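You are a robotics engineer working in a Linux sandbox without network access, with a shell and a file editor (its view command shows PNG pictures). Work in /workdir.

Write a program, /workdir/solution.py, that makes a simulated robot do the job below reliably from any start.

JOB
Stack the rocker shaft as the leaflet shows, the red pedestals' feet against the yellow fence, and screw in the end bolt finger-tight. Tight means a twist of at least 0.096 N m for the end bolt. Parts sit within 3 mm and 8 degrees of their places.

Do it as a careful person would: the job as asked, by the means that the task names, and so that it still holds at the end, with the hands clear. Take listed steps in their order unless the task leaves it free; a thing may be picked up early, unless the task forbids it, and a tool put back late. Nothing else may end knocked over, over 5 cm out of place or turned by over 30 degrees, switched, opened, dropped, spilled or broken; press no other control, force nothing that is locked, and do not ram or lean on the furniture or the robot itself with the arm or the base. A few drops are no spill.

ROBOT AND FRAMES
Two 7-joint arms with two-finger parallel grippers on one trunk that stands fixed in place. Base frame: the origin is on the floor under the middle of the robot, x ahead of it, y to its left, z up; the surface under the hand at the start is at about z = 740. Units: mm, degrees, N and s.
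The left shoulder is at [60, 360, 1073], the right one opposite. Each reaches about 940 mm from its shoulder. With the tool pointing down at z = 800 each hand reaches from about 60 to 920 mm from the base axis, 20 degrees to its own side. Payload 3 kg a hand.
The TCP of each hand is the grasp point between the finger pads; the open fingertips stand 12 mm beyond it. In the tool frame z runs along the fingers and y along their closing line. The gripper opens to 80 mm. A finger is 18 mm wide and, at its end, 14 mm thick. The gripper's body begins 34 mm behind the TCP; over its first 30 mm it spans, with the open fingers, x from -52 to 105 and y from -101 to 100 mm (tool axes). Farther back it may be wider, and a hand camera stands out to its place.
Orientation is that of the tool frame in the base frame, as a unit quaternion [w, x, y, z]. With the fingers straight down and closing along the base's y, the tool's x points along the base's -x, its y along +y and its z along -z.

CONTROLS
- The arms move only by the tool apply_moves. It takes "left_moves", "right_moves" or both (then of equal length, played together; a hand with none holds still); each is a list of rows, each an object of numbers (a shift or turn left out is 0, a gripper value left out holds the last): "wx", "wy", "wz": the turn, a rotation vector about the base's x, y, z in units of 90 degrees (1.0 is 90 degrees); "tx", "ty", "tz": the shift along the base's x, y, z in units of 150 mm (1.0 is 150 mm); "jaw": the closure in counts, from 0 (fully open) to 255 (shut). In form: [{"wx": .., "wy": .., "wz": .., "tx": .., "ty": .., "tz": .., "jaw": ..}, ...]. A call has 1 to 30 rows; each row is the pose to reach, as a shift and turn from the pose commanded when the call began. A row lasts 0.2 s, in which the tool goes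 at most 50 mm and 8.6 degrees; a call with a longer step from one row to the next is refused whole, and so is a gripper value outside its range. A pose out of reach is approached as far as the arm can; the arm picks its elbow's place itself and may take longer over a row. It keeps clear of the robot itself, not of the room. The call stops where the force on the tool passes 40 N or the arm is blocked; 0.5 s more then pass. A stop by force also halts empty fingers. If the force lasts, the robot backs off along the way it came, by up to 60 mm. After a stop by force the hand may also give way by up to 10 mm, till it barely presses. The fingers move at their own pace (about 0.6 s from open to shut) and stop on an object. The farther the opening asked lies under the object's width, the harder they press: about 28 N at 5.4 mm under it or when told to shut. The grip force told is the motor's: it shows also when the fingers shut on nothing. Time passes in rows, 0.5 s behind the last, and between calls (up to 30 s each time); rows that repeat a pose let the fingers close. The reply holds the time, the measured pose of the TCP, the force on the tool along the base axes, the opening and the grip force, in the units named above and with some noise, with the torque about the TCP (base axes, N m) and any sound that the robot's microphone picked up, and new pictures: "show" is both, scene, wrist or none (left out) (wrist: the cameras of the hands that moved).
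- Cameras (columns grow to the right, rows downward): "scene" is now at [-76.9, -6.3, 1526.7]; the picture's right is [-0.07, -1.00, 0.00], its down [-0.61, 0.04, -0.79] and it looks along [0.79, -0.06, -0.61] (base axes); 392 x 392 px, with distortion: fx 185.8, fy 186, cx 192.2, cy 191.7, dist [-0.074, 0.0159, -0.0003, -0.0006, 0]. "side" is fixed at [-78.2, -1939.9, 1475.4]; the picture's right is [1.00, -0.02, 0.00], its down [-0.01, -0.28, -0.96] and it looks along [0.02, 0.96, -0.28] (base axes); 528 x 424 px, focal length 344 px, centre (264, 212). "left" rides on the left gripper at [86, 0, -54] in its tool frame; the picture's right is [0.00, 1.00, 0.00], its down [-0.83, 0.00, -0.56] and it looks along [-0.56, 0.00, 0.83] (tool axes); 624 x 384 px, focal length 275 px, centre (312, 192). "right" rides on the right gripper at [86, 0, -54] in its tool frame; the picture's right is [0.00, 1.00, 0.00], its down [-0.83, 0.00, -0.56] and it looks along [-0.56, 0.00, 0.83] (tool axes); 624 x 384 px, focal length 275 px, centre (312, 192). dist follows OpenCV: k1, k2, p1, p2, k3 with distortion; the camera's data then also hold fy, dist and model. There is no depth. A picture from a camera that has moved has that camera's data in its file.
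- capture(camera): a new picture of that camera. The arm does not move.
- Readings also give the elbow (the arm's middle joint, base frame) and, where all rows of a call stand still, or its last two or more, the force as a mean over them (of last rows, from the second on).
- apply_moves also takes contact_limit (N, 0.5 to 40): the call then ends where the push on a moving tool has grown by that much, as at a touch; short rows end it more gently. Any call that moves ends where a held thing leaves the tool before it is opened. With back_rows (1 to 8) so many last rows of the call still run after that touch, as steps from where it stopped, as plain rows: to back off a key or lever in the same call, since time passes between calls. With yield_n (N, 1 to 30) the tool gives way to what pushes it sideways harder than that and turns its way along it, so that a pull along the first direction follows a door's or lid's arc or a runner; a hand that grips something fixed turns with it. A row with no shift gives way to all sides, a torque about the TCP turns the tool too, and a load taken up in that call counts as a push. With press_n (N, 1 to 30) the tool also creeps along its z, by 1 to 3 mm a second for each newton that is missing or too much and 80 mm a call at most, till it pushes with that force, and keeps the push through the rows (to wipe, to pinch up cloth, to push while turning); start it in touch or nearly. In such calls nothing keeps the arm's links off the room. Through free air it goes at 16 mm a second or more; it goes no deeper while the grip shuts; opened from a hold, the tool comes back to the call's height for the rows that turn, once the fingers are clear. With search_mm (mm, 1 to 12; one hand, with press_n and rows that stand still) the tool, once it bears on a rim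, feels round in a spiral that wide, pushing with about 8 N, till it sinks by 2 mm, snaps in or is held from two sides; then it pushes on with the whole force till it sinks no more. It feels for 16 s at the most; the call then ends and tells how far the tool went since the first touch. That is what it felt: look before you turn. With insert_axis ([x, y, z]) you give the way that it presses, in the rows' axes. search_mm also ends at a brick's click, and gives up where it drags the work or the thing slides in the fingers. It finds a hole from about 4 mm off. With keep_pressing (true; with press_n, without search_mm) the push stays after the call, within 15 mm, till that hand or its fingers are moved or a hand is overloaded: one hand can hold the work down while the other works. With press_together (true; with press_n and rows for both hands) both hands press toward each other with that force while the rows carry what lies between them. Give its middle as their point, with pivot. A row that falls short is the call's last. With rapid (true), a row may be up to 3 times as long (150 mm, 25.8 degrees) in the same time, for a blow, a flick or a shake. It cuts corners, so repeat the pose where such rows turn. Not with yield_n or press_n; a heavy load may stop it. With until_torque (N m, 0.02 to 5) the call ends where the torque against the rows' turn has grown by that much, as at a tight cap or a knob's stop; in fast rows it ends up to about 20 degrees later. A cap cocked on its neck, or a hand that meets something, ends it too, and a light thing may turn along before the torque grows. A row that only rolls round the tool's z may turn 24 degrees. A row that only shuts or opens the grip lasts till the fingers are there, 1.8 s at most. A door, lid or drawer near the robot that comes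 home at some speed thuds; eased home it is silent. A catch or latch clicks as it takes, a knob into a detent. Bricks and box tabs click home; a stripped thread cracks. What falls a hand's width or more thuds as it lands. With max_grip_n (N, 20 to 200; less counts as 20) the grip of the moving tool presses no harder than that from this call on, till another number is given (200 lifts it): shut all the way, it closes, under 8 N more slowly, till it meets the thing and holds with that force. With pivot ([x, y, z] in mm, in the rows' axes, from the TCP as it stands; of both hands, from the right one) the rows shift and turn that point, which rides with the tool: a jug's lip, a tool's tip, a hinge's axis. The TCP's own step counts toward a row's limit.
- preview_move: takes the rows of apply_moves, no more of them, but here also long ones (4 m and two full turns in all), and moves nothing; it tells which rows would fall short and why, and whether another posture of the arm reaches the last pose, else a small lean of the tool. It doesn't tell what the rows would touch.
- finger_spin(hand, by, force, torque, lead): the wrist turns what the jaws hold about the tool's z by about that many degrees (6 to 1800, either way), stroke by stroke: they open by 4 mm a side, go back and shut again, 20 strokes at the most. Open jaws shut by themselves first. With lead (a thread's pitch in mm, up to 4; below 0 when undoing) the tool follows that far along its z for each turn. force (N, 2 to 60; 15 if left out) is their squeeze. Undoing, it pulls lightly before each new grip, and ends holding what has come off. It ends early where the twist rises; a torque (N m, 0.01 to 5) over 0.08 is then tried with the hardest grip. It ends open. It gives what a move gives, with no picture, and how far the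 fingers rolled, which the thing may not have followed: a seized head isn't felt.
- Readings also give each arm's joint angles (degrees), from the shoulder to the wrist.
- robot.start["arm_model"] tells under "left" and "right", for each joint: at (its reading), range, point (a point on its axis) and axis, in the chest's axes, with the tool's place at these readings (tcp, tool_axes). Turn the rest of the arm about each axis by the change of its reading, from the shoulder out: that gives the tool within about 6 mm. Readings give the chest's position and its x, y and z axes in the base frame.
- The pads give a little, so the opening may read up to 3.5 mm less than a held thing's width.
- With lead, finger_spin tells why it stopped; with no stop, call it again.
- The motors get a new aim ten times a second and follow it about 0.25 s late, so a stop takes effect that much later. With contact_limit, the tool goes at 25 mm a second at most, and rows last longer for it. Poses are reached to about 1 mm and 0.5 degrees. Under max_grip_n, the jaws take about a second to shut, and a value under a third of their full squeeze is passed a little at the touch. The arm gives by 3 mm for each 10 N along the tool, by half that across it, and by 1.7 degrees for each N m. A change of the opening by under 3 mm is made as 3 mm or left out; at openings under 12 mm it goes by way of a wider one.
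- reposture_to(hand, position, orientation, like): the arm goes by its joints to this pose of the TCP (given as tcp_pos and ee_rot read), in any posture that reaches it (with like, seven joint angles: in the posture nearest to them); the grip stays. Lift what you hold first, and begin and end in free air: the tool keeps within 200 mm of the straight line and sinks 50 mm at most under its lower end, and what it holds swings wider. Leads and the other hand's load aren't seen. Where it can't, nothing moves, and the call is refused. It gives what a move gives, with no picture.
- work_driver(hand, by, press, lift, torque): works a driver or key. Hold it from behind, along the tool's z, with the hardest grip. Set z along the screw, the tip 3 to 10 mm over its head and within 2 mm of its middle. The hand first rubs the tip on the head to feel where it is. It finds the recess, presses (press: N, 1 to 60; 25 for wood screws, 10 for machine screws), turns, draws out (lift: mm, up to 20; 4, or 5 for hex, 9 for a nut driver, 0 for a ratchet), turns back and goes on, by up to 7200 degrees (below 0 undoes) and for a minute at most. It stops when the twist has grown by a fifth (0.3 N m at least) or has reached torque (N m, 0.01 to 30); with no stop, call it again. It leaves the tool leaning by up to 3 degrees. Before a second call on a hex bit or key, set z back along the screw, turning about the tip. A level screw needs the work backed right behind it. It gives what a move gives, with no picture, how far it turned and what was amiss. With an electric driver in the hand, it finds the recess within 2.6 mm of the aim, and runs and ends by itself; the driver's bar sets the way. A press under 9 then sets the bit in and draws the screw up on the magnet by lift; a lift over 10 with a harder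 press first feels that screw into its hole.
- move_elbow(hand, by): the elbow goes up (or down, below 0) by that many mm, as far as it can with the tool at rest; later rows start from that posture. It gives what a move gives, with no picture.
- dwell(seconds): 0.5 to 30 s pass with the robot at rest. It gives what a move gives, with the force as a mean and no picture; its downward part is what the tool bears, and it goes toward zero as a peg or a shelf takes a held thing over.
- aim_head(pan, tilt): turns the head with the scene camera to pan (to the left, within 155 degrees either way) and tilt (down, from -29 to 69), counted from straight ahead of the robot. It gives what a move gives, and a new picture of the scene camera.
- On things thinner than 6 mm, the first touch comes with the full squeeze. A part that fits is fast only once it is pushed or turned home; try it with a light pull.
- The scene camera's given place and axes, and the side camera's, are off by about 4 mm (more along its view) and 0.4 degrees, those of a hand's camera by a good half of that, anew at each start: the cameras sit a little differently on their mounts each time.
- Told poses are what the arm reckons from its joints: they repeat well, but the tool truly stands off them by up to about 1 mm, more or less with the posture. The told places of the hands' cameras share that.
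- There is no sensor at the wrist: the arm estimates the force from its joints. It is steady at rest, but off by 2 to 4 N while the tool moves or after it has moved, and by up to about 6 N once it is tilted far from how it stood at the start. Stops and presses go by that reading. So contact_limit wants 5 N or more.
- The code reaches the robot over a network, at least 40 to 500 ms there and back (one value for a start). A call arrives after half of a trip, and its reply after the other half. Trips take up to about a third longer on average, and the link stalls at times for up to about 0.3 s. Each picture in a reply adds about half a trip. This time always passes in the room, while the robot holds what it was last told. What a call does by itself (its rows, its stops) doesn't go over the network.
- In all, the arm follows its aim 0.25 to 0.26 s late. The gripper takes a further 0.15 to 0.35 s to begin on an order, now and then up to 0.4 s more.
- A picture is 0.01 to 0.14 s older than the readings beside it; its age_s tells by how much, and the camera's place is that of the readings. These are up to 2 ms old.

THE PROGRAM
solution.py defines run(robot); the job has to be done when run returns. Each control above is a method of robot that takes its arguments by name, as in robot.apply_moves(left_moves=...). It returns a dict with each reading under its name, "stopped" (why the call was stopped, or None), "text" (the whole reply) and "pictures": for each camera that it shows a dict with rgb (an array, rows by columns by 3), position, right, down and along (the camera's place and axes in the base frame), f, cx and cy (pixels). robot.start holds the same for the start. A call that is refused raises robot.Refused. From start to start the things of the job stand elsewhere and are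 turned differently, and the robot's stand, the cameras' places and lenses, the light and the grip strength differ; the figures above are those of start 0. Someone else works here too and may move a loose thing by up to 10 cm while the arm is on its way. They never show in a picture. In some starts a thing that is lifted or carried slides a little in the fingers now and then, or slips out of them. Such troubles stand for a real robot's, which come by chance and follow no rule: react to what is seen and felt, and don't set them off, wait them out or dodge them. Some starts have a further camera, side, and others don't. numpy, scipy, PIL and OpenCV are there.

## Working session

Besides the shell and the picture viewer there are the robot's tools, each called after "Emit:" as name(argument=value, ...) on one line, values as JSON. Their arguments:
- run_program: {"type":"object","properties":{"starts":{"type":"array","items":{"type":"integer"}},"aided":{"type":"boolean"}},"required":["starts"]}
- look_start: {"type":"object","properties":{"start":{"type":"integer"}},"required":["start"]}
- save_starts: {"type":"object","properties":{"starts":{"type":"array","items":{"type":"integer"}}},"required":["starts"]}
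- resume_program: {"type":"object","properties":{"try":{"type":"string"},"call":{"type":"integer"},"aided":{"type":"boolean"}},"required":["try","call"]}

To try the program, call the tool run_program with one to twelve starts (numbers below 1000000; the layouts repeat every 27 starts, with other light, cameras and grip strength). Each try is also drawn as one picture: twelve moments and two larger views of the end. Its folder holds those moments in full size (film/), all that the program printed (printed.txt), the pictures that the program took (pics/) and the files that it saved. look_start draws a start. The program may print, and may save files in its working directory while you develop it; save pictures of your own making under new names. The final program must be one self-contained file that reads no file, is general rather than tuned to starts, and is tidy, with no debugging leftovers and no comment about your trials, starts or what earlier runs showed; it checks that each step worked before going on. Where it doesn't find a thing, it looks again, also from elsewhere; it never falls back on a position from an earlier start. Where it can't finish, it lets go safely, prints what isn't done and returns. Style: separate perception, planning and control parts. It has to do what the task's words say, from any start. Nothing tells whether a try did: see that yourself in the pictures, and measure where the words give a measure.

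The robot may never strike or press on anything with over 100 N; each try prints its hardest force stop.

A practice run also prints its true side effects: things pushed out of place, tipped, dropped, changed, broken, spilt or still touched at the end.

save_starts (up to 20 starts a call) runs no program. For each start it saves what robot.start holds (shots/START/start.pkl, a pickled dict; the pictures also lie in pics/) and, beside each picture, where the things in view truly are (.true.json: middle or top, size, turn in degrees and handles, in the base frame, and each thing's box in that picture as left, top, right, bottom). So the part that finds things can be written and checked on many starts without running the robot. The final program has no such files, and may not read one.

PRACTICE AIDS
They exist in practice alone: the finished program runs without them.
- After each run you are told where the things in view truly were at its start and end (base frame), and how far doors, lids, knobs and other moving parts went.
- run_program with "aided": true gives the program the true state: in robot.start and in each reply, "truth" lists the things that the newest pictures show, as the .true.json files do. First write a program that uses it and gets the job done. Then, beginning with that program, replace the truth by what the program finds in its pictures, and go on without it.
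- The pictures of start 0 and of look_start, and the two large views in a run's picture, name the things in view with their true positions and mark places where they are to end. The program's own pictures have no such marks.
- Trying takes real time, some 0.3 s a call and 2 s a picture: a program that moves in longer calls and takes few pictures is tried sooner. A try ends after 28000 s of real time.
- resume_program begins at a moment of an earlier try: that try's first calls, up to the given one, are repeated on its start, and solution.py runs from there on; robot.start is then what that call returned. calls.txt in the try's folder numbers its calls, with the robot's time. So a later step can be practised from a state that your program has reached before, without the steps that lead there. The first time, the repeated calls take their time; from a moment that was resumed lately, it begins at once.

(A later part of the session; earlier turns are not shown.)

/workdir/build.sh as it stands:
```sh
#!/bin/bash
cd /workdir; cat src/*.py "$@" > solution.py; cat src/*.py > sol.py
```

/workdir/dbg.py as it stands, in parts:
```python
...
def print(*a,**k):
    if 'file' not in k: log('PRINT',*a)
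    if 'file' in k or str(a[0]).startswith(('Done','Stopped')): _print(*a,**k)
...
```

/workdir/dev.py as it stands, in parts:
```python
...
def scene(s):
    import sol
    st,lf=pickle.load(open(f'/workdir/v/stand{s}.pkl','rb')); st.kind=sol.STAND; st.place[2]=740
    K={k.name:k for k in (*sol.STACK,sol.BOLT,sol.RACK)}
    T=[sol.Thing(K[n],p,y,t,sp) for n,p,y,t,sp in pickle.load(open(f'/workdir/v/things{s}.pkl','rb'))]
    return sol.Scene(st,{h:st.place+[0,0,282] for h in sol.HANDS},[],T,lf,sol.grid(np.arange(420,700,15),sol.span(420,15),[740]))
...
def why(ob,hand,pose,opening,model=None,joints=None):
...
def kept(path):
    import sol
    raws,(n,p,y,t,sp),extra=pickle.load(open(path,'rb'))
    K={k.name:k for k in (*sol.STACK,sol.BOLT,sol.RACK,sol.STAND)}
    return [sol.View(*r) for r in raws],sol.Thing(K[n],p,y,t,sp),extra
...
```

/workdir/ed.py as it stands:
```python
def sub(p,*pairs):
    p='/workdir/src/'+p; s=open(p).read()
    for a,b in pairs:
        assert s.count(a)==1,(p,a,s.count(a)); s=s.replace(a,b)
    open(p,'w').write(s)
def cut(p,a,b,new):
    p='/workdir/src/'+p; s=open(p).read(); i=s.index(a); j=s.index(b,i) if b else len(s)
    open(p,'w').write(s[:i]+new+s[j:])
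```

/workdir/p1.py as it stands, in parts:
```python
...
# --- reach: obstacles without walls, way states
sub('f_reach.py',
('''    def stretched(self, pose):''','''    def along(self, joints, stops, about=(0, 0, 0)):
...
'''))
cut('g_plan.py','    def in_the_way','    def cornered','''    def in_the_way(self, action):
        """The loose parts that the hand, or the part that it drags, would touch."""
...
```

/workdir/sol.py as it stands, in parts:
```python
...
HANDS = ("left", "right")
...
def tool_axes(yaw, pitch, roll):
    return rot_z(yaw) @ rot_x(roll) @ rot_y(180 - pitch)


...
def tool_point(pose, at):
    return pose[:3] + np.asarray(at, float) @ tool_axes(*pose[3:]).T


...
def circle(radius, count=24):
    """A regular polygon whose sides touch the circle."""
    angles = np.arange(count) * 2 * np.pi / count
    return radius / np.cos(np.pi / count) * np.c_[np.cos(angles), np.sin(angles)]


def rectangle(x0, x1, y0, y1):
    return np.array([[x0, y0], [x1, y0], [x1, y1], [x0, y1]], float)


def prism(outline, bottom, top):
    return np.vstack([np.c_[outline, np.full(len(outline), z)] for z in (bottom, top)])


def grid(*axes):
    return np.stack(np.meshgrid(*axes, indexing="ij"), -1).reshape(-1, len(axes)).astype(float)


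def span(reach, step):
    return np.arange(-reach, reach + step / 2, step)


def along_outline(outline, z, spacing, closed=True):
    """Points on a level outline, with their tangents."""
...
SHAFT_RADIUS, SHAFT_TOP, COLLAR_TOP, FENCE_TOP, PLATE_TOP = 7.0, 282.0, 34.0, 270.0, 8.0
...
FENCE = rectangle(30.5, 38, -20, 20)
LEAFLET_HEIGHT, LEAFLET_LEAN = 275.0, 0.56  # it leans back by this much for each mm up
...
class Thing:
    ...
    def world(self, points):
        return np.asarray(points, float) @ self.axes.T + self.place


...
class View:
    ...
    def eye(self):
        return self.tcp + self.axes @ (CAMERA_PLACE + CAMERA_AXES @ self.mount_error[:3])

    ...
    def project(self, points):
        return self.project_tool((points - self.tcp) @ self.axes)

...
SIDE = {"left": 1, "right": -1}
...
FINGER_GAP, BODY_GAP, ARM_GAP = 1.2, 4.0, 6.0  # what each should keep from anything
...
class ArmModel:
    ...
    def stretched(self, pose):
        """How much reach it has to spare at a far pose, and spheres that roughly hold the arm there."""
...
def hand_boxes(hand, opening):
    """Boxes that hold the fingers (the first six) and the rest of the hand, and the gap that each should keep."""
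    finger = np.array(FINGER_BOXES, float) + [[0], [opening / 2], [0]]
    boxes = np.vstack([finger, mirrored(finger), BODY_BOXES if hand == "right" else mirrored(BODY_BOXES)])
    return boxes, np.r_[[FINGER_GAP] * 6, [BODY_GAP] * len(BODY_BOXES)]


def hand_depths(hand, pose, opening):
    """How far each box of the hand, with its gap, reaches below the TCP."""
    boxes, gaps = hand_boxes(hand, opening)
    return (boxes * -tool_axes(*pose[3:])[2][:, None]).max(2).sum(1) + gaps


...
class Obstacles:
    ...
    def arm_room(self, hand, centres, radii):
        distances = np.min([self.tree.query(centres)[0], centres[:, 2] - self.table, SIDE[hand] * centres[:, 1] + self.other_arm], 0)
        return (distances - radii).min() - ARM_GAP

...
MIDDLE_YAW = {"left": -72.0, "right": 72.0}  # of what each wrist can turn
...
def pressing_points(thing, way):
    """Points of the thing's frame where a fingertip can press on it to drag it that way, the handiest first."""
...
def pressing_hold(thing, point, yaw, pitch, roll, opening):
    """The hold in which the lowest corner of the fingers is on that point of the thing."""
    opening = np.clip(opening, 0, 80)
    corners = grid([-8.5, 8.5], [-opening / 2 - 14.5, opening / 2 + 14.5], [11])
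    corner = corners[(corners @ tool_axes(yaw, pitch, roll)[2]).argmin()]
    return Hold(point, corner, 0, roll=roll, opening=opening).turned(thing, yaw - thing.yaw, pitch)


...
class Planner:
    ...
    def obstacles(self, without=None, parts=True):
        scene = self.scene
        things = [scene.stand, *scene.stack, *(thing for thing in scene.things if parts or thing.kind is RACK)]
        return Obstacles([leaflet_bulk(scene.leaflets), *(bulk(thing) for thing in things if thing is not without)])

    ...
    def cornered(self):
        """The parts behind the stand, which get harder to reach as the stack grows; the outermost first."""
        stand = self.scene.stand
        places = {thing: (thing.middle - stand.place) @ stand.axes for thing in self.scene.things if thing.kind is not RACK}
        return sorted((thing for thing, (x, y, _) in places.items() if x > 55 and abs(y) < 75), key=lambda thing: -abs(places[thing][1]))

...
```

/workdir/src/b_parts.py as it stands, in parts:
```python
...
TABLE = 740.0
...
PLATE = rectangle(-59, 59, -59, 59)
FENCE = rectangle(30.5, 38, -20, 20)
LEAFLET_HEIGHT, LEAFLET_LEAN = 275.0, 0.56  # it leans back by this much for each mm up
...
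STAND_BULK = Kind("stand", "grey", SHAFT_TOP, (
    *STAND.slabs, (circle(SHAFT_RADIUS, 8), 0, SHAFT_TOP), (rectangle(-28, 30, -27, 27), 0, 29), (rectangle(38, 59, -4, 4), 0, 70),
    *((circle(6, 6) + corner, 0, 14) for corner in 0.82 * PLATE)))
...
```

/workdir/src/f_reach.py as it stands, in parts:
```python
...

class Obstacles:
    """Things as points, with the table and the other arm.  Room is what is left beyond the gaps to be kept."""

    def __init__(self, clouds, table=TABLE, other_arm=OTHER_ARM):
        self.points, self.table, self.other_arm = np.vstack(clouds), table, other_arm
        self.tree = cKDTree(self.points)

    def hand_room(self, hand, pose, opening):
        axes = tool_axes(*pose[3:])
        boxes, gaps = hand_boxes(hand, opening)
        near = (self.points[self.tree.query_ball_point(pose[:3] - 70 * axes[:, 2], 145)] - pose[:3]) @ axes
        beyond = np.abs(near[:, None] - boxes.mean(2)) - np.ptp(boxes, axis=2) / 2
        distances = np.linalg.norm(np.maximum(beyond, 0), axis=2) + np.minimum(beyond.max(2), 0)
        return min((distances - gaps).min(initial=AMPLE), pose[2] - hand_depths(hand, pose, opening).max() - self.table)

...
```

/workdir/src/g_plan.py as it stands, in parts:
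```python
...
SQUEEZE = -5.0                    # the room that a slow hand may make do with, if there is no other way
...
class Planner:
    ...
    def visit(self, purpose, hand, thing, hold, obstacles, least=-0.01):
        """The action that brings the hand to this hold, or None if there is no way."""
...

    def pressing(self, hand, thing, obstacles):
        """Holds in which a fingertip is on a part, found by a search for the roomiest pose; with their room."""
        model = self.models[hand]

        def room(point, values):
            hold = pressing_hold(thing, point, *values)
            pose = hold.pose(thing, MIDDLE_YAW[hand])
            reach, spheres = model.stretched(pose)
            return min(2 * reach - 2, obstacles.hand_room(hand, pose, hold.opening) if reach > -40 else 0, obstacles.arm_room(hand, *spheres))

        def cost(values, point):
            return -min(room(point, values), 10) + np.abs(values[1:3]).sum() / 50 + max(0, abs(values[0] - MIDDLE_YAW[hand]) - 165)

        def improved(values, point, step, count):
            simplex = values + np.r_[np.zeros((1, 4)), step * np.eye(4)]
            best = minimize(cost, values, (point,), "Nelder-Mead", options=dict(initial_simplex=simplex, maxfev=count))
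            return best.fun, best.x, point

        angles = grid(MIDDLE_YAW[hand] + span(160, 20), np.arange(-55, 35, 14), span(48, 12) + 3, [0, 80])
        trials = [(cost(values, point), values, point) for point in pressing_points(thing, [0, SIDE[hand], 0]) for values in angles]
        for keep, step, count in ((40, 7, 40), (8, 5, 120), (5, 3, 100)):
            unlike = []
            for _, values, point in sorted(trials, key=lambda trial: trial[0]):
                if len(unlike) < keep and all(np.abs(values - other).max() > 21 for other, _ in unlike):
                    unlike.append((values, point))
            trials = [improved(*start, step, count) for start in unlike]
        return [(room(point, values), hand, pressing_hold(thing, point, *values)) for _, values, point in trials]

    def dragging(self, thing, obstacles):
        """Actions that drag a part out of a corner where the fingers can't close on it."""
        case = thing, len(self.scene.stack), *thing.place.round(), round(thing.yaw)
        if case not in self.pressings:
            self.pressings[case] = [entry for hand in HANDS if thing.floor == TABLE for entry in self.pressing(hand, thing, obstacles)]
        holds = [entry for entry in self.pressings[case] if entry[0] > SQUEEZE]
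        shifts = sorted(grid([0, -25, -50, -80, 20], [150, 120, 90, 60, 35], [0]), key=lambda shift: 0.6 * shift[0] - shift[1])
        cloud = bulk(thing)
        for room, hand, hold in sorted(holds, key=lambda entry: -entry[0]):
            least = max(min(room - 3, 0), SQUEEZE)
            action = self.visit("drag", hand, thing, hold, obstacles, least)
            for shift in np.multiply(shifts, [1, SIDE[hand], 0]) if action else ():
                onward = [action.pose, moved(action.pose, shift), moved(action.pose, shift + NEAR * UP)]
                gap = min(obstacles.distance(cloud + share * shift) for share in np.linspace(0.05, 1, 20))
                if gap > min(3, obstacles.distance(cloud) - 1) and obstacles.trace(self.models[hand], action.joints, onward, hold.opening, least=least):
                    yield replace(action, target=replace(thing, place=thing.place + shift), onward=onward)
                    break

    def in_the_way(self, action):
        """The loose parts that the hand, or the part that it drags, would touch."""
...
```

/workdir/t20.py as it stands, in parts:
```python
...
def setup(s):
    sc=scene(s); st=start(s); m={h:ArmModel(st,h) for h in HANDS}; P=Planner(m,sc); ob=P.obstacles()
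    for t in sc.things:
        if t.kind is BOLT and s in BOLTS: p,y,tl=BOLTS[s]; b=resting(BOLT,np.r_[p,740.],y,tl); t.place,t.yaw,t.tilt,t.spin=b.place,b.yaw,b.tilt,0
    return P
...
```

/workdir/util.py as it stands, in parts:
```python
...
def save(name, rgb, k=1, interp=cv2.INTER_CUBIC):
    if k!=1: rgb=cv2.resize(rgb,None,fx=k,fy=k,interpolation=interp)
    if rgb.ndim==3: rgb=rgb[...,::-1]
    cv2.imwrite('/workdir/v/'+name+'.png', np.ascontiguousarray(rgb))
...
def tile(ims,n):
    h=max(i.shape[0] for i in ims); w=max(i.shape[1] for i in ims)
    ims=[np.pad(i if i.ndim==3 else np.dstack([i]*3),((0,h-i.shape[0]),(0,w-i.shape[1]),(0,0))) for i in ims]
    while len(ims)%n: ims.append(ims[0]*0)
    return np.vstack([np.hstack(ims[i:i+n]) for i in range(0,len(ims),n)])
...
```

```bash
cd /workdir; cat > t41.py <<'EOF'
from t20 import *
for pose in ([870.6,-24.8,957.8,133.6,19.9,-44.8],[870.1,-25.,921.7,133.3,21.,-43.7],[869.9,-23.1,921.7,134,19.4,-45]):
    pose=np.array(pose); A=tool_axes(*pose[3:])
    print('axes cols',A.round(2).tolist())
    for c in grid([-52],[-17,17],[-78,-38]): print(c,tool_point(pose,c))
    print('contact',np.array([-71,-35,75])@A, np.array([-72,-35,52])@A)
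    for c in grid([-22],[-102,102],[-108,-34]): print(c,tool_point(pose,c))
EOF
python3 t41.py; ls runs/031_start24 runs/031_start24/pics
```

```text
axes cols [[0.82, -0.51, 0.25], [-0.52, -0.49, 0.7], [-0.24, -0.7, -0.67]]
[-52. -17. -78.] [ 817.47  -44.54 1034.38]
[-52. -17. -38.] [ 827.27  -16.4  1007.69]
[-52.  17. -78.] [ 800.    -61.18 1010.42]
[-52.  17. -38.] [809.8  -33.04 983.73]
contact [-58.44   0.76 -92.06] [-53.71  17.48 -76.96]
[ -22. -102. -108.] [ 878.46  -39.51 1107.04]
[ -22. -102.  -34.] [ 896.59   12.54 1057.67]
[ -22.  102. -108.] [ 773.63 -139.34  963.3 ]
[-22. 102. -34.] [791.77 -87.29 913.93]
axes cols [[0.82, -0.53, 0.22], [-0.51, -0.5, 0.7], [-0.26, -0.69, -0.67]]
[-52. -17. -78.] [818.94 -44.92 999.56]
[-52. -17. -38.] [827.88 -16.79 972.57]
[-52.  17. -78.] [801.05 -61.77 976.07]
[-52.  17. -38.] [809.99 -33.65 949.08]
contact [-59.85   2.89 -91.11] [-54.71  19.31 -75.81]
[ -22. -102. -108.] [ 881.57  -39.16 1070.76]
[ -22. -102.  -34.] [ 898.11   12.88 1020.82]
[ -22.  102. -108.] [ 774.23 -140.3   929.82]
[-22. 102. -34.] [790.78 -88.27 879.88]
axes cols [[0.82, -0.51, 0.25], [-0.52, -0.49, 0.7], [-0.23, -0.71, -0.67]]
[-52. -17. -78.] [816.27 -42.73 997.96]
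[-52. -17. -38.] [826.23 -14.64 971.28]
[-52.  17. -78.] [798.97 -59.43 973.92]
[-52.  17. -38.] [808.93 -31.34 947.24]
contact [-58.09   0.27 -92.28] [-53.52  17.05 -77.19]
[ -22. -102. -108.] [ 876.76  -37.5  1071.02]
[ -22. -102.  -34.] [ 895.18   14.46 1021.67]
[ -22.  102. -108.] [ 772.99 -137.71  926.77]
[-22. 102. -34.] [791.42 -85.74 877.42]
runs/031_start24:
calls.txt
film
film.png
log.txt
pics
printed.txt
solution.py

runs/031_start24/pics:
074_right.json
074_right.png
090_scene.json
090_scene.png
```

View /workdir/runs/031_start24/film.png

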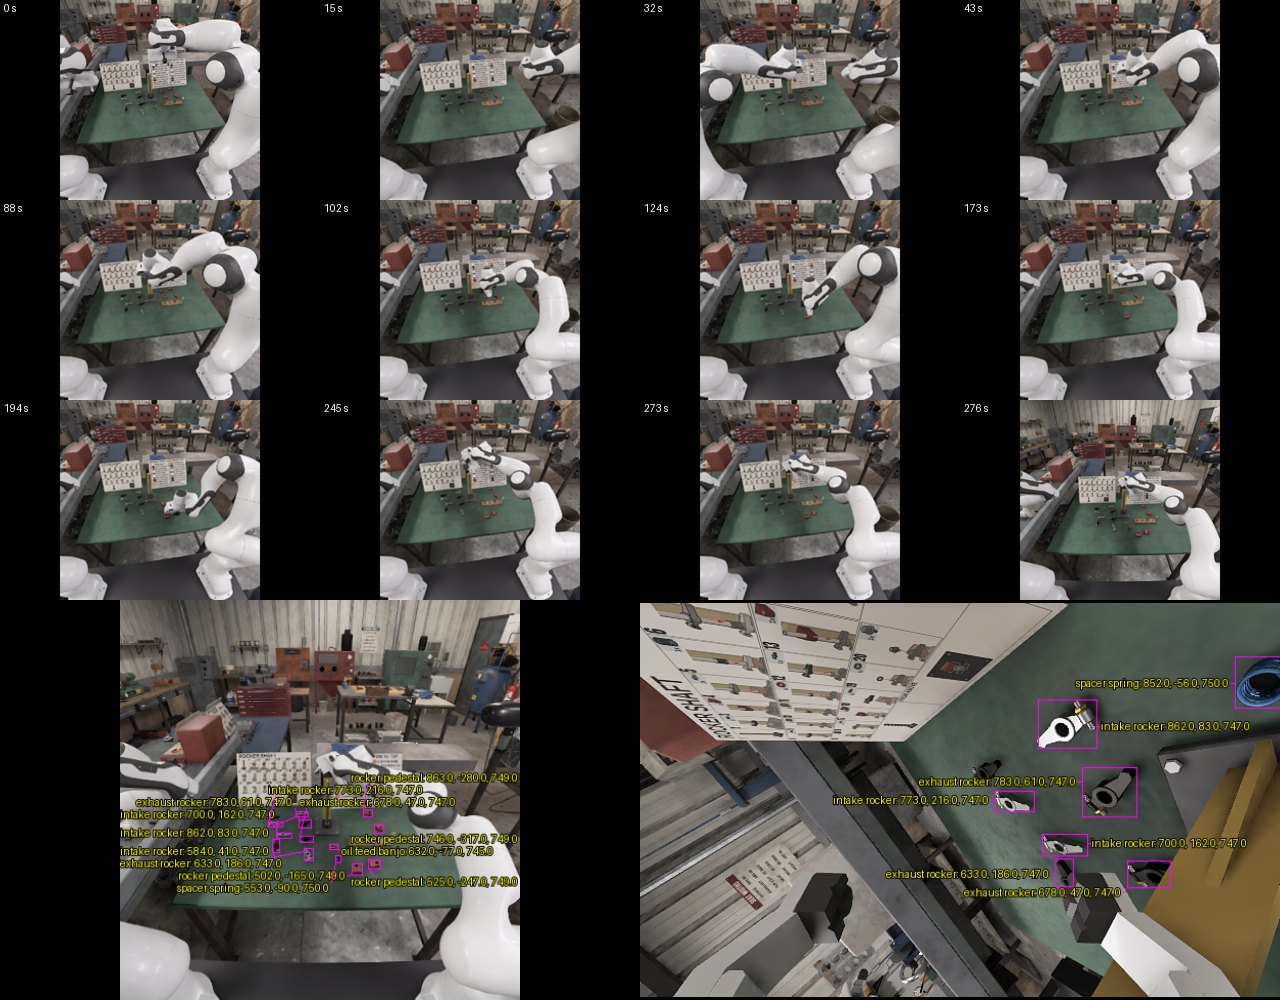

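```bash
cd /workdir; cat > t42.py <<'EOF'
from dev import *
from sol import *
V,st,_=kept('runs/030_start24/001_survey.pkl')
ims=[]
for v in V:
    if v.eye[2]<1150:
        im=cv2.resize((255*(v.rgb/255)**.75).astype(np.uint8),None,fx=5,fy=5,interpolation=cv2.INTER_CUBIC)
        for p in v.project(st.world(prism(FENCE,270,270))): cv2.circle(im,tuple(np.round((p+.5)*5-.5).astype(int).tolist()),2,(255,0,0),-1)
        c=np.round(v.project(st.world([25,0,270]))*5).astype(int); ims.append(im[c[1]-170:c[1]+170,c[0]-220:c[0]+220]); print(v.eye)
save('a',tile(ims,2))
EOF
python3 t42.py; ls start0/pics; python3 - <<'EOF'
import sys; sys.path.insert(0,'/workdir')
from t20 import *
for s in (1,24,12,21):
    sc=scene(s); L=sc.leaflets; print(s,sc.stand.place,[ (t.kind.name,t.place.round()) for t in setup(s).cornered()], L[np.abs(L[:,1]-sc.stand.place[1])<200][::8].round().tolist())
EOF
```

```text
[ 559.18  201.67 1142.03]
[ 729.33  201.96 1142.36]
[ 742.63  -48.18 1137.42]
[ 802.91  -47.77 1137.23]
[ 742.92  -50.8  1146.4 ]
[ 802.89  -51.38 1145.73]
000_left.json
000_left.png
000_right.json
000_right.png
000_scene.json
000_scene.png
000_side.json
000_side.png
1 [760.52 -50.86 740.  ] [('silver rocker', array([874., -37., 740.]))] [[909.0, -250.0], [909.0, -214.0], [909.0, -178.0], [933.0, 10.0], [933.0, 46.0], [933.0, 82.0], [934.0, 118.0]]
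24 [759.26 -50.26 740.  ] [('blue spring', array([853., -56., 740.]))] [[922.0, -246.0], [920.0, -210.0], [918.0, -174.0], [918.0, -138.0], [918.0, -102.0], [951.0, 38.0], [950.0, 74.0], [948.0, 110.0], [946.0, 146.0]]
12 [660.03  -1.31 740.  ] [('brass banjo', array([864., -14., 740.])), ('silver rocker', array([763.,   6., 740.]))] [[836.0, -201.0], [836.0, -165.0], [836.0, -129.0], [842.0, 42.0], [842.0, 78.0], [842.0, 114.0], [843.0, 150.0], [844.0, 186.0]]
21 [ 710.17 -100.39  740.  ] [('blue spring', array([855., -81., 740.])), ('silver rocker', array([ 792., -106.,  740.]))] [[902.0, -300.0], [902.0, -264.0], [902.0, -228.0], [900.0, -192.0], [900.0, -156.0], [900.0, -120.0], [867.0, 24.0], [867.0, 60.0], [867.0, 96.0]]
```

View /workdir/v/a.png

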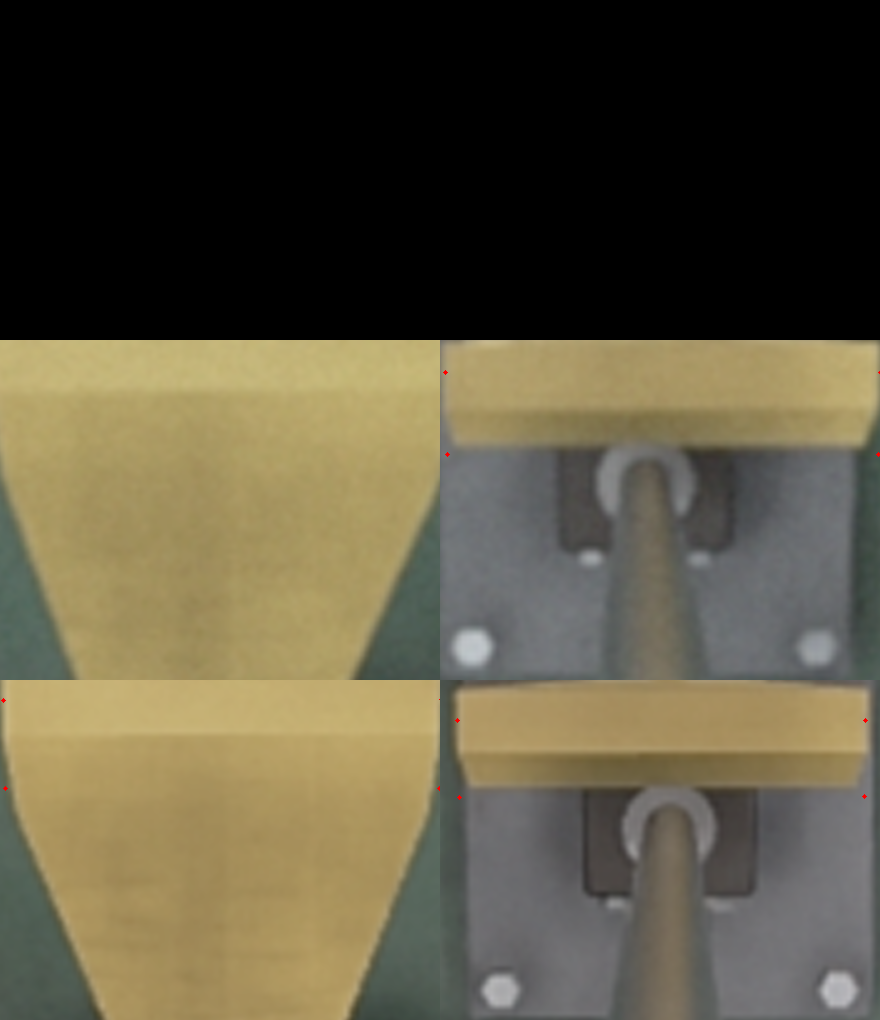

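```bash
cd /workdir; cat > t42.py <<'EOF'
from dev import *
from sol import *
ims=[]
for run in ('030_start24','030_start3'):
  V,st,_=kept(f'runs/{run}/001_survey.pkl')
  for v in V:
    if abs(v.eye[0]-730)<10 and abs(v.eye[1])>150:
        im=cv2.resize((255*(v.rgb/255)**.75).astype(np.uint8),None,fx=5,fy=5,interpolation=cv2.INTER_CUBIC)
        for z in range(10,271,20):
          for p in v.project(st.world(prism(rectangle(30.5,41,-20,20),z,z))): cv2.circle(im,tuple(np.round((p+.5)*5-.5).astype(int).tolist()),1,(255,0,0),-1)
        c=np.round(v.project(st.world([35,0,170]))*5).astype(int); im=np.pad(im,((200,200),(700,700),(0,0))); ims.append(im[c[1]+200-120:c[1]+200+120,c[0]:c[0]+1400]); print(v.eye)
save('a',tile(ims,1))
EOF
python3 t42.py
```

```text
[ 729.33  201.96 1142.36]
[ 727.58 -201.35 1150.53]
[ 729.97  199.61 1146.66]
[ 727.75 -199.12 1149.36]
```

View /workdir/v/a.png

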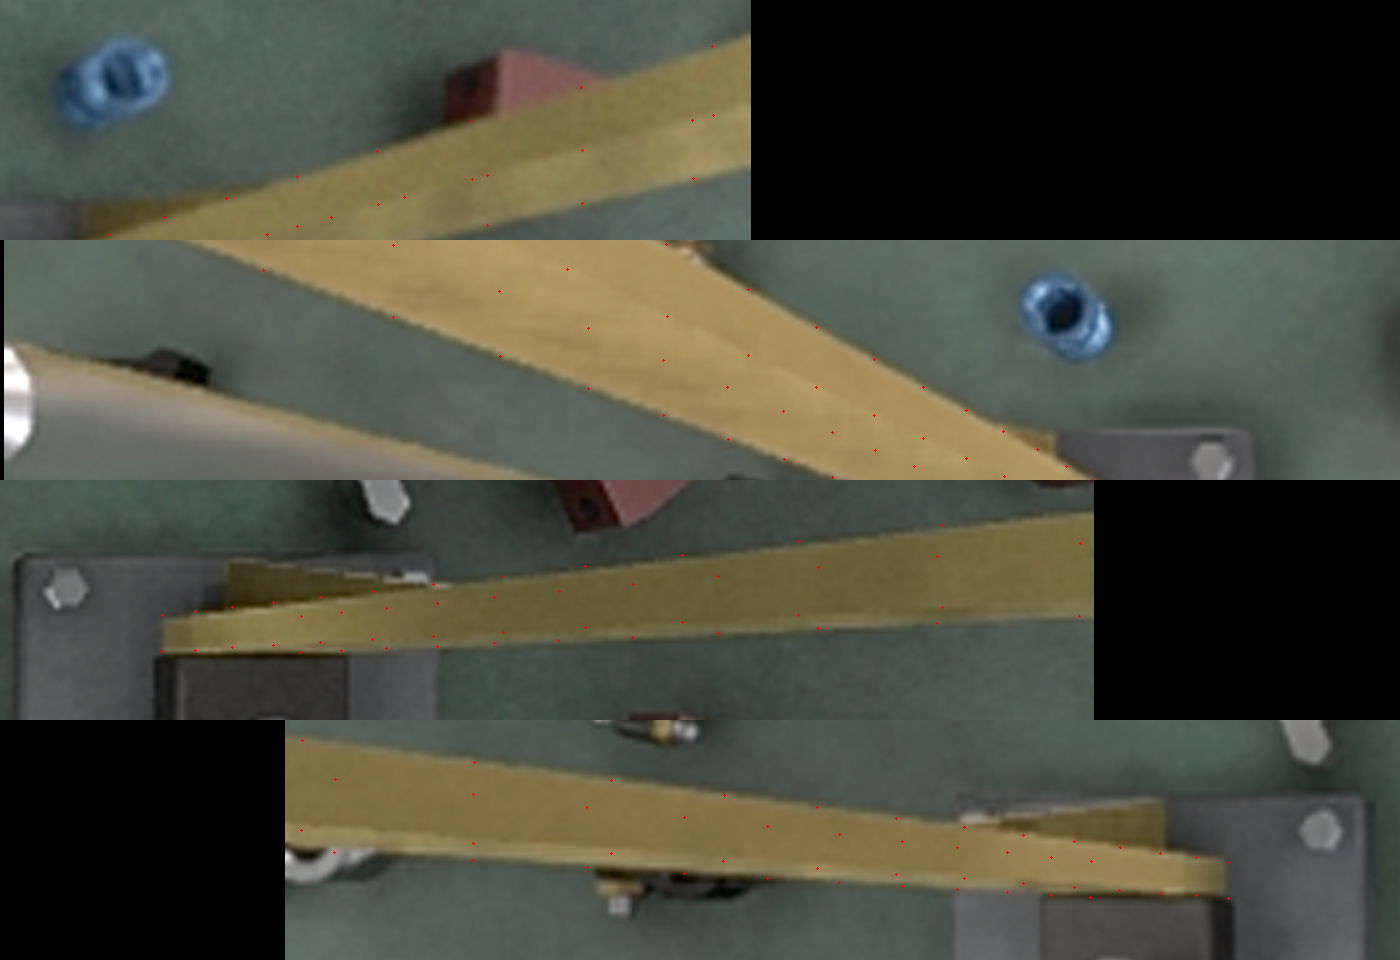

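```bash
cd /workdir; python3 - <<'EOF'
from ed import *
sub('b_parts.py',('FENCE = rectangle(30.5, 38, -20, 20)','FENCE = rectangle(30.5, 41, -20, 20)'),('(rectangle(38, 59, -4, 4), 0, 70)','(rectangle(41, 57, -4, 4), 0, 70)'))
EOF
./build.sh
cat > t43.py <<'EOF'
# exact-ish thorough search
from t20 import *
names='f0 f1 f2 F0 F1 F2 body plug cam brk hdl'.split()
def dense(sc):
    L=sc.leaflets; L=L[np.abs(L[:,1]-sc.stand.place[1])<330]
    L=np.vstack([L,L+[0,2.25]])
    rises=np.outer(np.arange(0,276,2.),[0.57,0,1]); f=(np.c_[L,np.full(len(L),TABLE)][:,None]+rises).reshape(-1,3)
    fe=np.vstack([along_outline(FENCE,z,2)[0] for z in np.arange(8,271,2)])
    return cKDTree(np.vstack([f,sc.stand.world(fe)]))
def parts(P,ob,h,pose,op):
    axes=tool_axes(*pose[3:]); boxes,gaps=hand_boxes(h,op)
    near=(ob.points[ob.tree.query_ball_point(pose[:3]-70*axes[:,2],160)]-pose[:3])@axes
    beyond=np.abs(near[:,None]-boxes.mean(2))-np.ptp(boxes,axis=2)/2
    d=(np.linalg.norm(np.maximum(beyond,0),axis=2)+np.minimum(beyond.max(2),0)).min(0,initial=40)
    C=boxes[:,[0,1,2],IDX].reshape(-1,3)
    d=np.minimum(d,DT.query(tool_point(pose,C),distance_upper_bound=15)[0].reshape(-1,8).min(1)-0.3)
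    tb=pose[2]-hand_depths(h,pose,op)+gaps-TABLE
    reach,sp=P.models[h].stretched(pose)
    r={n:v for n,v in zip(names,d)}; r.update({'t'+n:v for n,v in zip(names[6:],tb[6:])}); r['reach']=reach+2; r['arm']=ob.arm_room(h,*sp)+ARM_GAP
    return r
IDX=np.array(list(product((0,1),repeat=3)))
s=int(sys.argv[1]); P=setup(s); sc=P.scene; DT=dense(sc)
for t in P.cornered()[:1] if s in(12,) else P.cornered():
    ob=P.obstacles(t,parts=False)
    print('== layout',s,t.kind.name,(t.place-sc.stand.place).round(),round(t.yaw))
    res=[]
    for h in HANDS:
      for point in pressing_points(t,[0,SIDE[h],0])[:2]:
        def f(x,full=False):
            hold=pressing_hold(t,point,*x); pose=hold.pose(t,MIDDLE_YAW[h])
            r=parts(P,ob,h,pose,hold.opening)
            return r if full else -min(r.values())
        rng=np.random.default_rng(0); N=2500
        X=np.c_[rng.uniform(-180,180,N),rng.uniform(-75,55,N),rng.uniform(-75,75,N),rng.choice([0,80],N)]
        v=np.array([f(x) for x in X]); tried=[]
        for x in X[np.argsort(v)]:
            if len(tried)>=12: break
            if any(np.abs(x-o).max()<30 for o in tried): continue
            tried.append(x)
            for k in (10,4):
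                x=minimize(f,x,method='Nelder-Mead',options=dict(initial_simplex=x+np.r_[np.zeros((1,4)),np.eye(4)*k],maxfev=150)).x
            res.append((-f(x),h,x.round(),point.round(),{k:round(u) for k,u in f(x,True).items() if u<-f(x)+4}))
    res.sort(key=lambda r:-r[0]); shown=[]
    for r in res:
        if len(shown)<5 and not any(r[1]==o[1] and np.abs(r[2]-o[2])[:3].max()<15 for o in shown): shown.append(r); print('  %.1f'%r[0],*r[1:])
EOF
export OMP_NUM_THREADS=1; (timeout 500 python3 t43.py 24 > o24.txt; timeout 200 python3 t43.py 12 >> o24.txt) & timeout 500 python3 t43.py 1 > o1.txt; wait; cat o1.txt o24.txt
```

```text
== layout 1 silver rocker [113.  14.   0.] 152
  3.0 right [155.  -3. -50.  85.] [-2. 17. 11.] {'body': 3, 'plug': 3, 'tbody': 3, 'reach': 3, 'arm': 3}
  3.0 left [ 10.  34.   0. 100.] [  6. -30.  12.] {'body': 7, 'cam': 3, 'tcam': 3, 'reach': 3}
  0.4 left [173. -38.  -0.  97.] [  4. -34.  12.] {'body': 0, 'hdl': 0, 'reach': 0}
  0.1 left [160. -55.  -1. 147.] [  6. -30.  12.] {'body': 2, 'reach': 0}
  -0.1 right [14. 22. 31.  7.] [ 2. 17. 11.] {'body': 0, 'cam': 0, 'brk': 4, 'tbody': 0, 'reach': 2, 'arm': 0}
== layout 24 blue spring [94. -6.  0.] 0
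  3.0 right [126.  22. -43.  97.] [ 0.  8. 20.] {'body': 3, 'plug': 3, 'reach': 3, 'arm': 3}
  2.9 right [166.  -0. -59. 104.] [ 0.  8. 20.] {'body': 6, 'plug': 3, 'cam': 6, 'tbody': 3, 'reach': 3}
  2.7 right [10. 16. 36. 10.] [ 0.  8. 20.] {'body': 3, 'cam': 3, 'brk': 5, 'tbody': 3, 'reach': 3, 'arm': 5}
  1.9 right [ 16.  20.  56. 100.] [ 0.  8. 20.] {'body': 2, 'cam': 2, 'tbody': 2, 'reach': 2}
  0.7 right [103.  41. -28.  10.] [ 0.  8. 20.] {'body': 1, 'tbody': 4, 'tcam': 3, 'reach': 1}
== layout 12 brass banjo [203. -13.   0.] 84
  6.8 right [-90. -31.  -0.  76.] [-9.  0.  9.] {'body': 7, 'reach': 7, 'arm': 7}
  2.9 right [-21.  -0.  49. 123.] [-6.  6.  9.] {'body': 6, 'tbody': 3, 'reach': 3, 'arm': 3}
  2.2 right [ 36.  43. -34. 100.] [-6.  6.  9.] {'F1': 3, 'F2': 2, 'body': 6, 'tbody': 2, 'arm': 2}
  1.7 right [84. 32.  4. 88.] [-6.  6.  9.] {'body': 2, 'hdl': 2, 'arm': 3}
  1.4 right [157.   0. -50.  90.] [-6.  6.  9.] {'brk': 1, 'tbody': 1, 'arm': 1}
```

```bash
cd /workdir; cat > p3.py <<'EOF'
from ed import *
sub('f_reach.py',
('''class Obstacles:''','''def fine_bulk(stand, feet):
    """Points on the fence and on the leaflets behind it, so close together that no corner of the hand fits between them."""
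    feet = feet[np.abs(feet[:, 1] - stand.place[1]) < 250]
    faces = np.c_[feet, np.full(len(feet), TABLE)][:, None] + np.outer(np.arange(0, LEAFLET_HEIGHT, 3), [LEAFLET_LEAN, 0, 1])
    fence = [along_outline(FENCE, z, 3)[0] for z in np.arange(PLATE_TOP, FENCE_TOP, 3)]
    return np.vstack([faces.reshape(-1, 3), stand.world(np.vstack(fence))])


class Obstacles:'''),
('''        near = (self.points[self.tree.query_ball_point(pose[:3] - 70 * axes[:, 2], 145)] - pose[:3]) @ axes
''','''        near = (self.points[self.tree.query_ball_point(pose[:3] - 70 * axes[:, 2], 145)] - pose[:3]) @ axes
'''))
sub('g_plan.py',
('''    def pressing(self, hand, thing, obstacles):''','''    def pressing(self, hand, thing, coarse, fine):'''),
('''        def room(point, values):''','''        def room(point, values, obstacles):'''),
('''        def cost(values, point):
            return -min(room(point, values), 10)''','''        def cost(values, point, obstacles):
            return -min(room(point, values, obstacles), 10)'''),
('''        def improved(values, point, step, count):''','''        def improved(values, point, step, count, obstacles):'''),
('''minimize(cost, values, (point,), ''','''minimize(cost, values, (point, obstacles), '''),
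('''np.arange(-55, 35, 14), span(48, 12) + 3, [0, 80])''','''np.arange(-55, 35, 14), span(55, 11), [0, 80])'''),
('''[(cost(values, point), values, point) for point''','''[(cost(values, point, coarse), values, point) for point'''),
('''        for keep, step, count in ((40, 7, 40), (8, 5, 120), (5, 3, 100)):''','''        for keep, *search_by in ((40, 7, 40, coarse), (10, 5, 100, coarse), (5, 3, 150, fine)):'''),
('''improved(*start, step, count)''','''improved(*start, *search_by)'''),
('''[(room(point, values), hand, pressing_hold''','''[(room(point, values, fine), hand, pressing_hold'''),
('''        case = thing, len(self.scene.stack), *thing.place.round(), round(thing.yaw)
''','''        coarse, obstacles = obstacles, Obstacles([obstacles.points, fine_bulk(self.scene.stand, self.scene.leaflets)])
        case = thing, len(self.scene.stack), *thing.place.round(), round(thing.yaw)
'''),
('''self.pressing(hand, thing, obstacles)]
        holds = [entry for entry in self.pressings[case] if entry[0] > SQUEEZE]
''','''self.pressing(hand, thing, coarse, obstacles)]
        holds = [(room - slack, hand, hold) for room, hand, hold in self.pressings[case] for slack in (0.7, 2.5)]
'''),
('''        for room, hand, hold in sorted(holds, key=lambda entry: -entry[0]):
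            least = max(min(room - 3, 0), SQUEEZE)
            action = self.visit("drag", hand, thing, hold, obstacles, least)
''','''        for room, hand, hold in sorted(holds, key=lambda entry: -entry[0]):
            least = min(room, 0)
            action = least > SQUEEZE and self.visit("drag", hand, thing, hold, obstacles, least)
'''))
EOF
python3 p3.py; ./build.sh; cat > t34.py <<'EOF'
from t20 import *
s=int(sys.argv[1]); P=setup(s); sc=P.scene
for t in P.cornered()[-1:] if s!=12 else P.cornered()[:1]:
    print('cornered',s,t.kind.name,(t.place-sc.stand.place).round())
    fixed=P.obstacles(t,parts=False); t0=time.time()
    A=list(islice(P.dragging(t,fixed),4)); print('time',time.time()-t0)
    fine=Obstacles([fixed.points,fine_bulk(sc.stand,sc.leaflets)])
    for room,h,hold in sorted(list(P.pressings.values())[-1],key=lambda e:-e[0])[:5]:
        pose=hold.pose(t,MIDDLE_YAW[h]); m=P.models[h]
        print(round(room,1),h,pose,hold.opening,'reach',round(m.stretched(pose)[0],1),why(fine,h,pose,hold.opening))
    for a in A: print('  act',a.hand,a.pose,round(a.room,1),a.target.place-t.place,[(b.kind.name,b.place.round()) for b in P.in_the_way(a)])
EOF
export OMP_NUM_THREADS=1; (timeout 500 python3 t34.py 24 > o24.txt 2>&1; timeout 200 python3 t34.py 12 >> o24.txt) & timeout 500 python3 t34.py 1 > o1.txt 2>&1; wait; cat o1.txt o24.txt
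```

```text
cornered 1 silver rocker [113.  14.   0.]
time 38.61269235610962
-0.6 left [874.09  46.26 765.67  10.05  33.73   0.  ] 80.0 reach 0.7 cam:0.1@[763.   8. 748.] table cam -0.6
-1.5 right [ 882.02 -105.33  764.71   11.7    22.37   -0.  ] 80.0 reach 2.0 body:-1.5@[802. -32. 856.]
-2.8 left [827.98  -9.32 764.87  96.79 -57.56   0.  ] 80.0 reach -0.4 f0:-2.8@[780. -24. 759.] table plug -2.6
-3.1 left [ 898.62   48.23  765.34 -195.77  -50.74   -0.  ] 80.0 reach -0.6 body:-3.1@[800. -31. 844.]
-3.4 right [882.52 -18.54 803.97 152.45   1.09 -54.29] 80.0 reach -0.7 body:-3.4@[819. -96. 748.] plug:-1.6@[802. -60. 835.] table body -3.3
  act left [874.09  46.26 765.67  10.05  33.73   0.  ] 2.8 [-50. 150.   0.] [('silver rocker', array([713., 214., 740.])), ('black rocker', array([795.,  68., 740.])), ('black rocker', array([709.,  76., 740.]))]
  act left [874.09  46.26 765.67  10.05  33.73   0.  ] 2.8 [-50. 150.   0.] [('silver rocker', array([713., 214., 740.])), ('black rocker', array([795.,  68., 740.])), ('black rocker', array([709.,  76., 740.]))]
cornered 24 blue spring [94. -6.  0.]
time 29.623734712600708
-1.1 right [865.71 -31.45 812.23 166.51  -0.   -58.54] 80.0 reach 0.5 body:2.0@[ 818. -109.  748.] plug:-1.1@[800. -69. 862.] cam:1.9@[ 963. -102.  821.] table body -1.0
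-1.5 right [873.32 -26.64 807.9  129.23  22.31 -44.78] 80.0 reach 0.2 body:-1.5@[ 814. -100.  754.] plug:-1.5@[800. -59. 862.]
-1.7 right [857.13 -42.66 778.92  10.49  16.47  34.83] 0.0 reach 0.5 body:-1.7@[800. -32. 913.] cam:-1.7@[757. -57. 799.] brk:1.7@[794. -70. 823.] table body -1.7
-1.9 right [851.92 -27.62 811.35  15.38  19.4   54.92] 77.96644619948327 reach 0.1 body:-1.9@[800. -60. 950.] cam:-1.9@[762. -57. 834.] table body -1.9
-3.1 right [859.67 -42.54 781.16 116.54  29.81 -31.12] 7.257705825472485 reach -0.5 body:-3.1@[799. -70. 787.] plug:-3.1@[800. -66. 853.] table body 0.3
  act right [873.32 -26.64 807.9  129.23  22.31 -44.78] -1.9 [ -25. -150.    0.] [('red pedestal', array([ 837., -188.,  740.]))]
  act right [873.32 -26.64 807.9  129.23  22.31 -44.78] -1.9 [ -50. -150.    0.] [('red pedestal', array([ 760., -198.,  740.])), ('red pedestal', array([ 837., -188.,  740.]))]
  act right [851.92 -27.62 811.35  15.38  19.4   54.92] -3.3 [   0. -150.    0.] [('red pedestal', array([ 859., -287.,  740.])), ('red pedestal', array([ 837., -188.,  740.]))]
cornered 12 brass banjo [203. -13.   0.]
time 23.689542770385742
6.9 right [802.08 -24.15 763.14 -84.39 -31.92  -0.01] 80.0 reach 4.5 
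-1.1 right [857.6    8.49 797.66 -19.51  -0.    49.03] 80.0 reach 0.5 body:0.7@[ 845. -102.  752.] table body -1.1
-2.4 right [867.37 -74.17 773.27 189.34 -52.14  11.4 ] 80.0 reach 37.7 f0:-1.0@[ 880. -111.  784.] f1:-2.4@[ 861. -124.  785.] f2:-2.4@[ 869. -134.  800.] hdl:-2.4@[717.   3. 810.]
-3.7 right [864.33 -19.45 767.76 -88.1  -35.68  23.06] 0.0 reach 0.0 body:-0.7@[ 909. -102.  866.] plug:-3.7@[ 870. -102.  797.] table body -2.6
-3.8 right [858.63   7.35 798.29 157.58   0.   -50.36] 80.0 reach 4.9 brk:-3.8@[ 906. -102.  860.] table body -2.6
```

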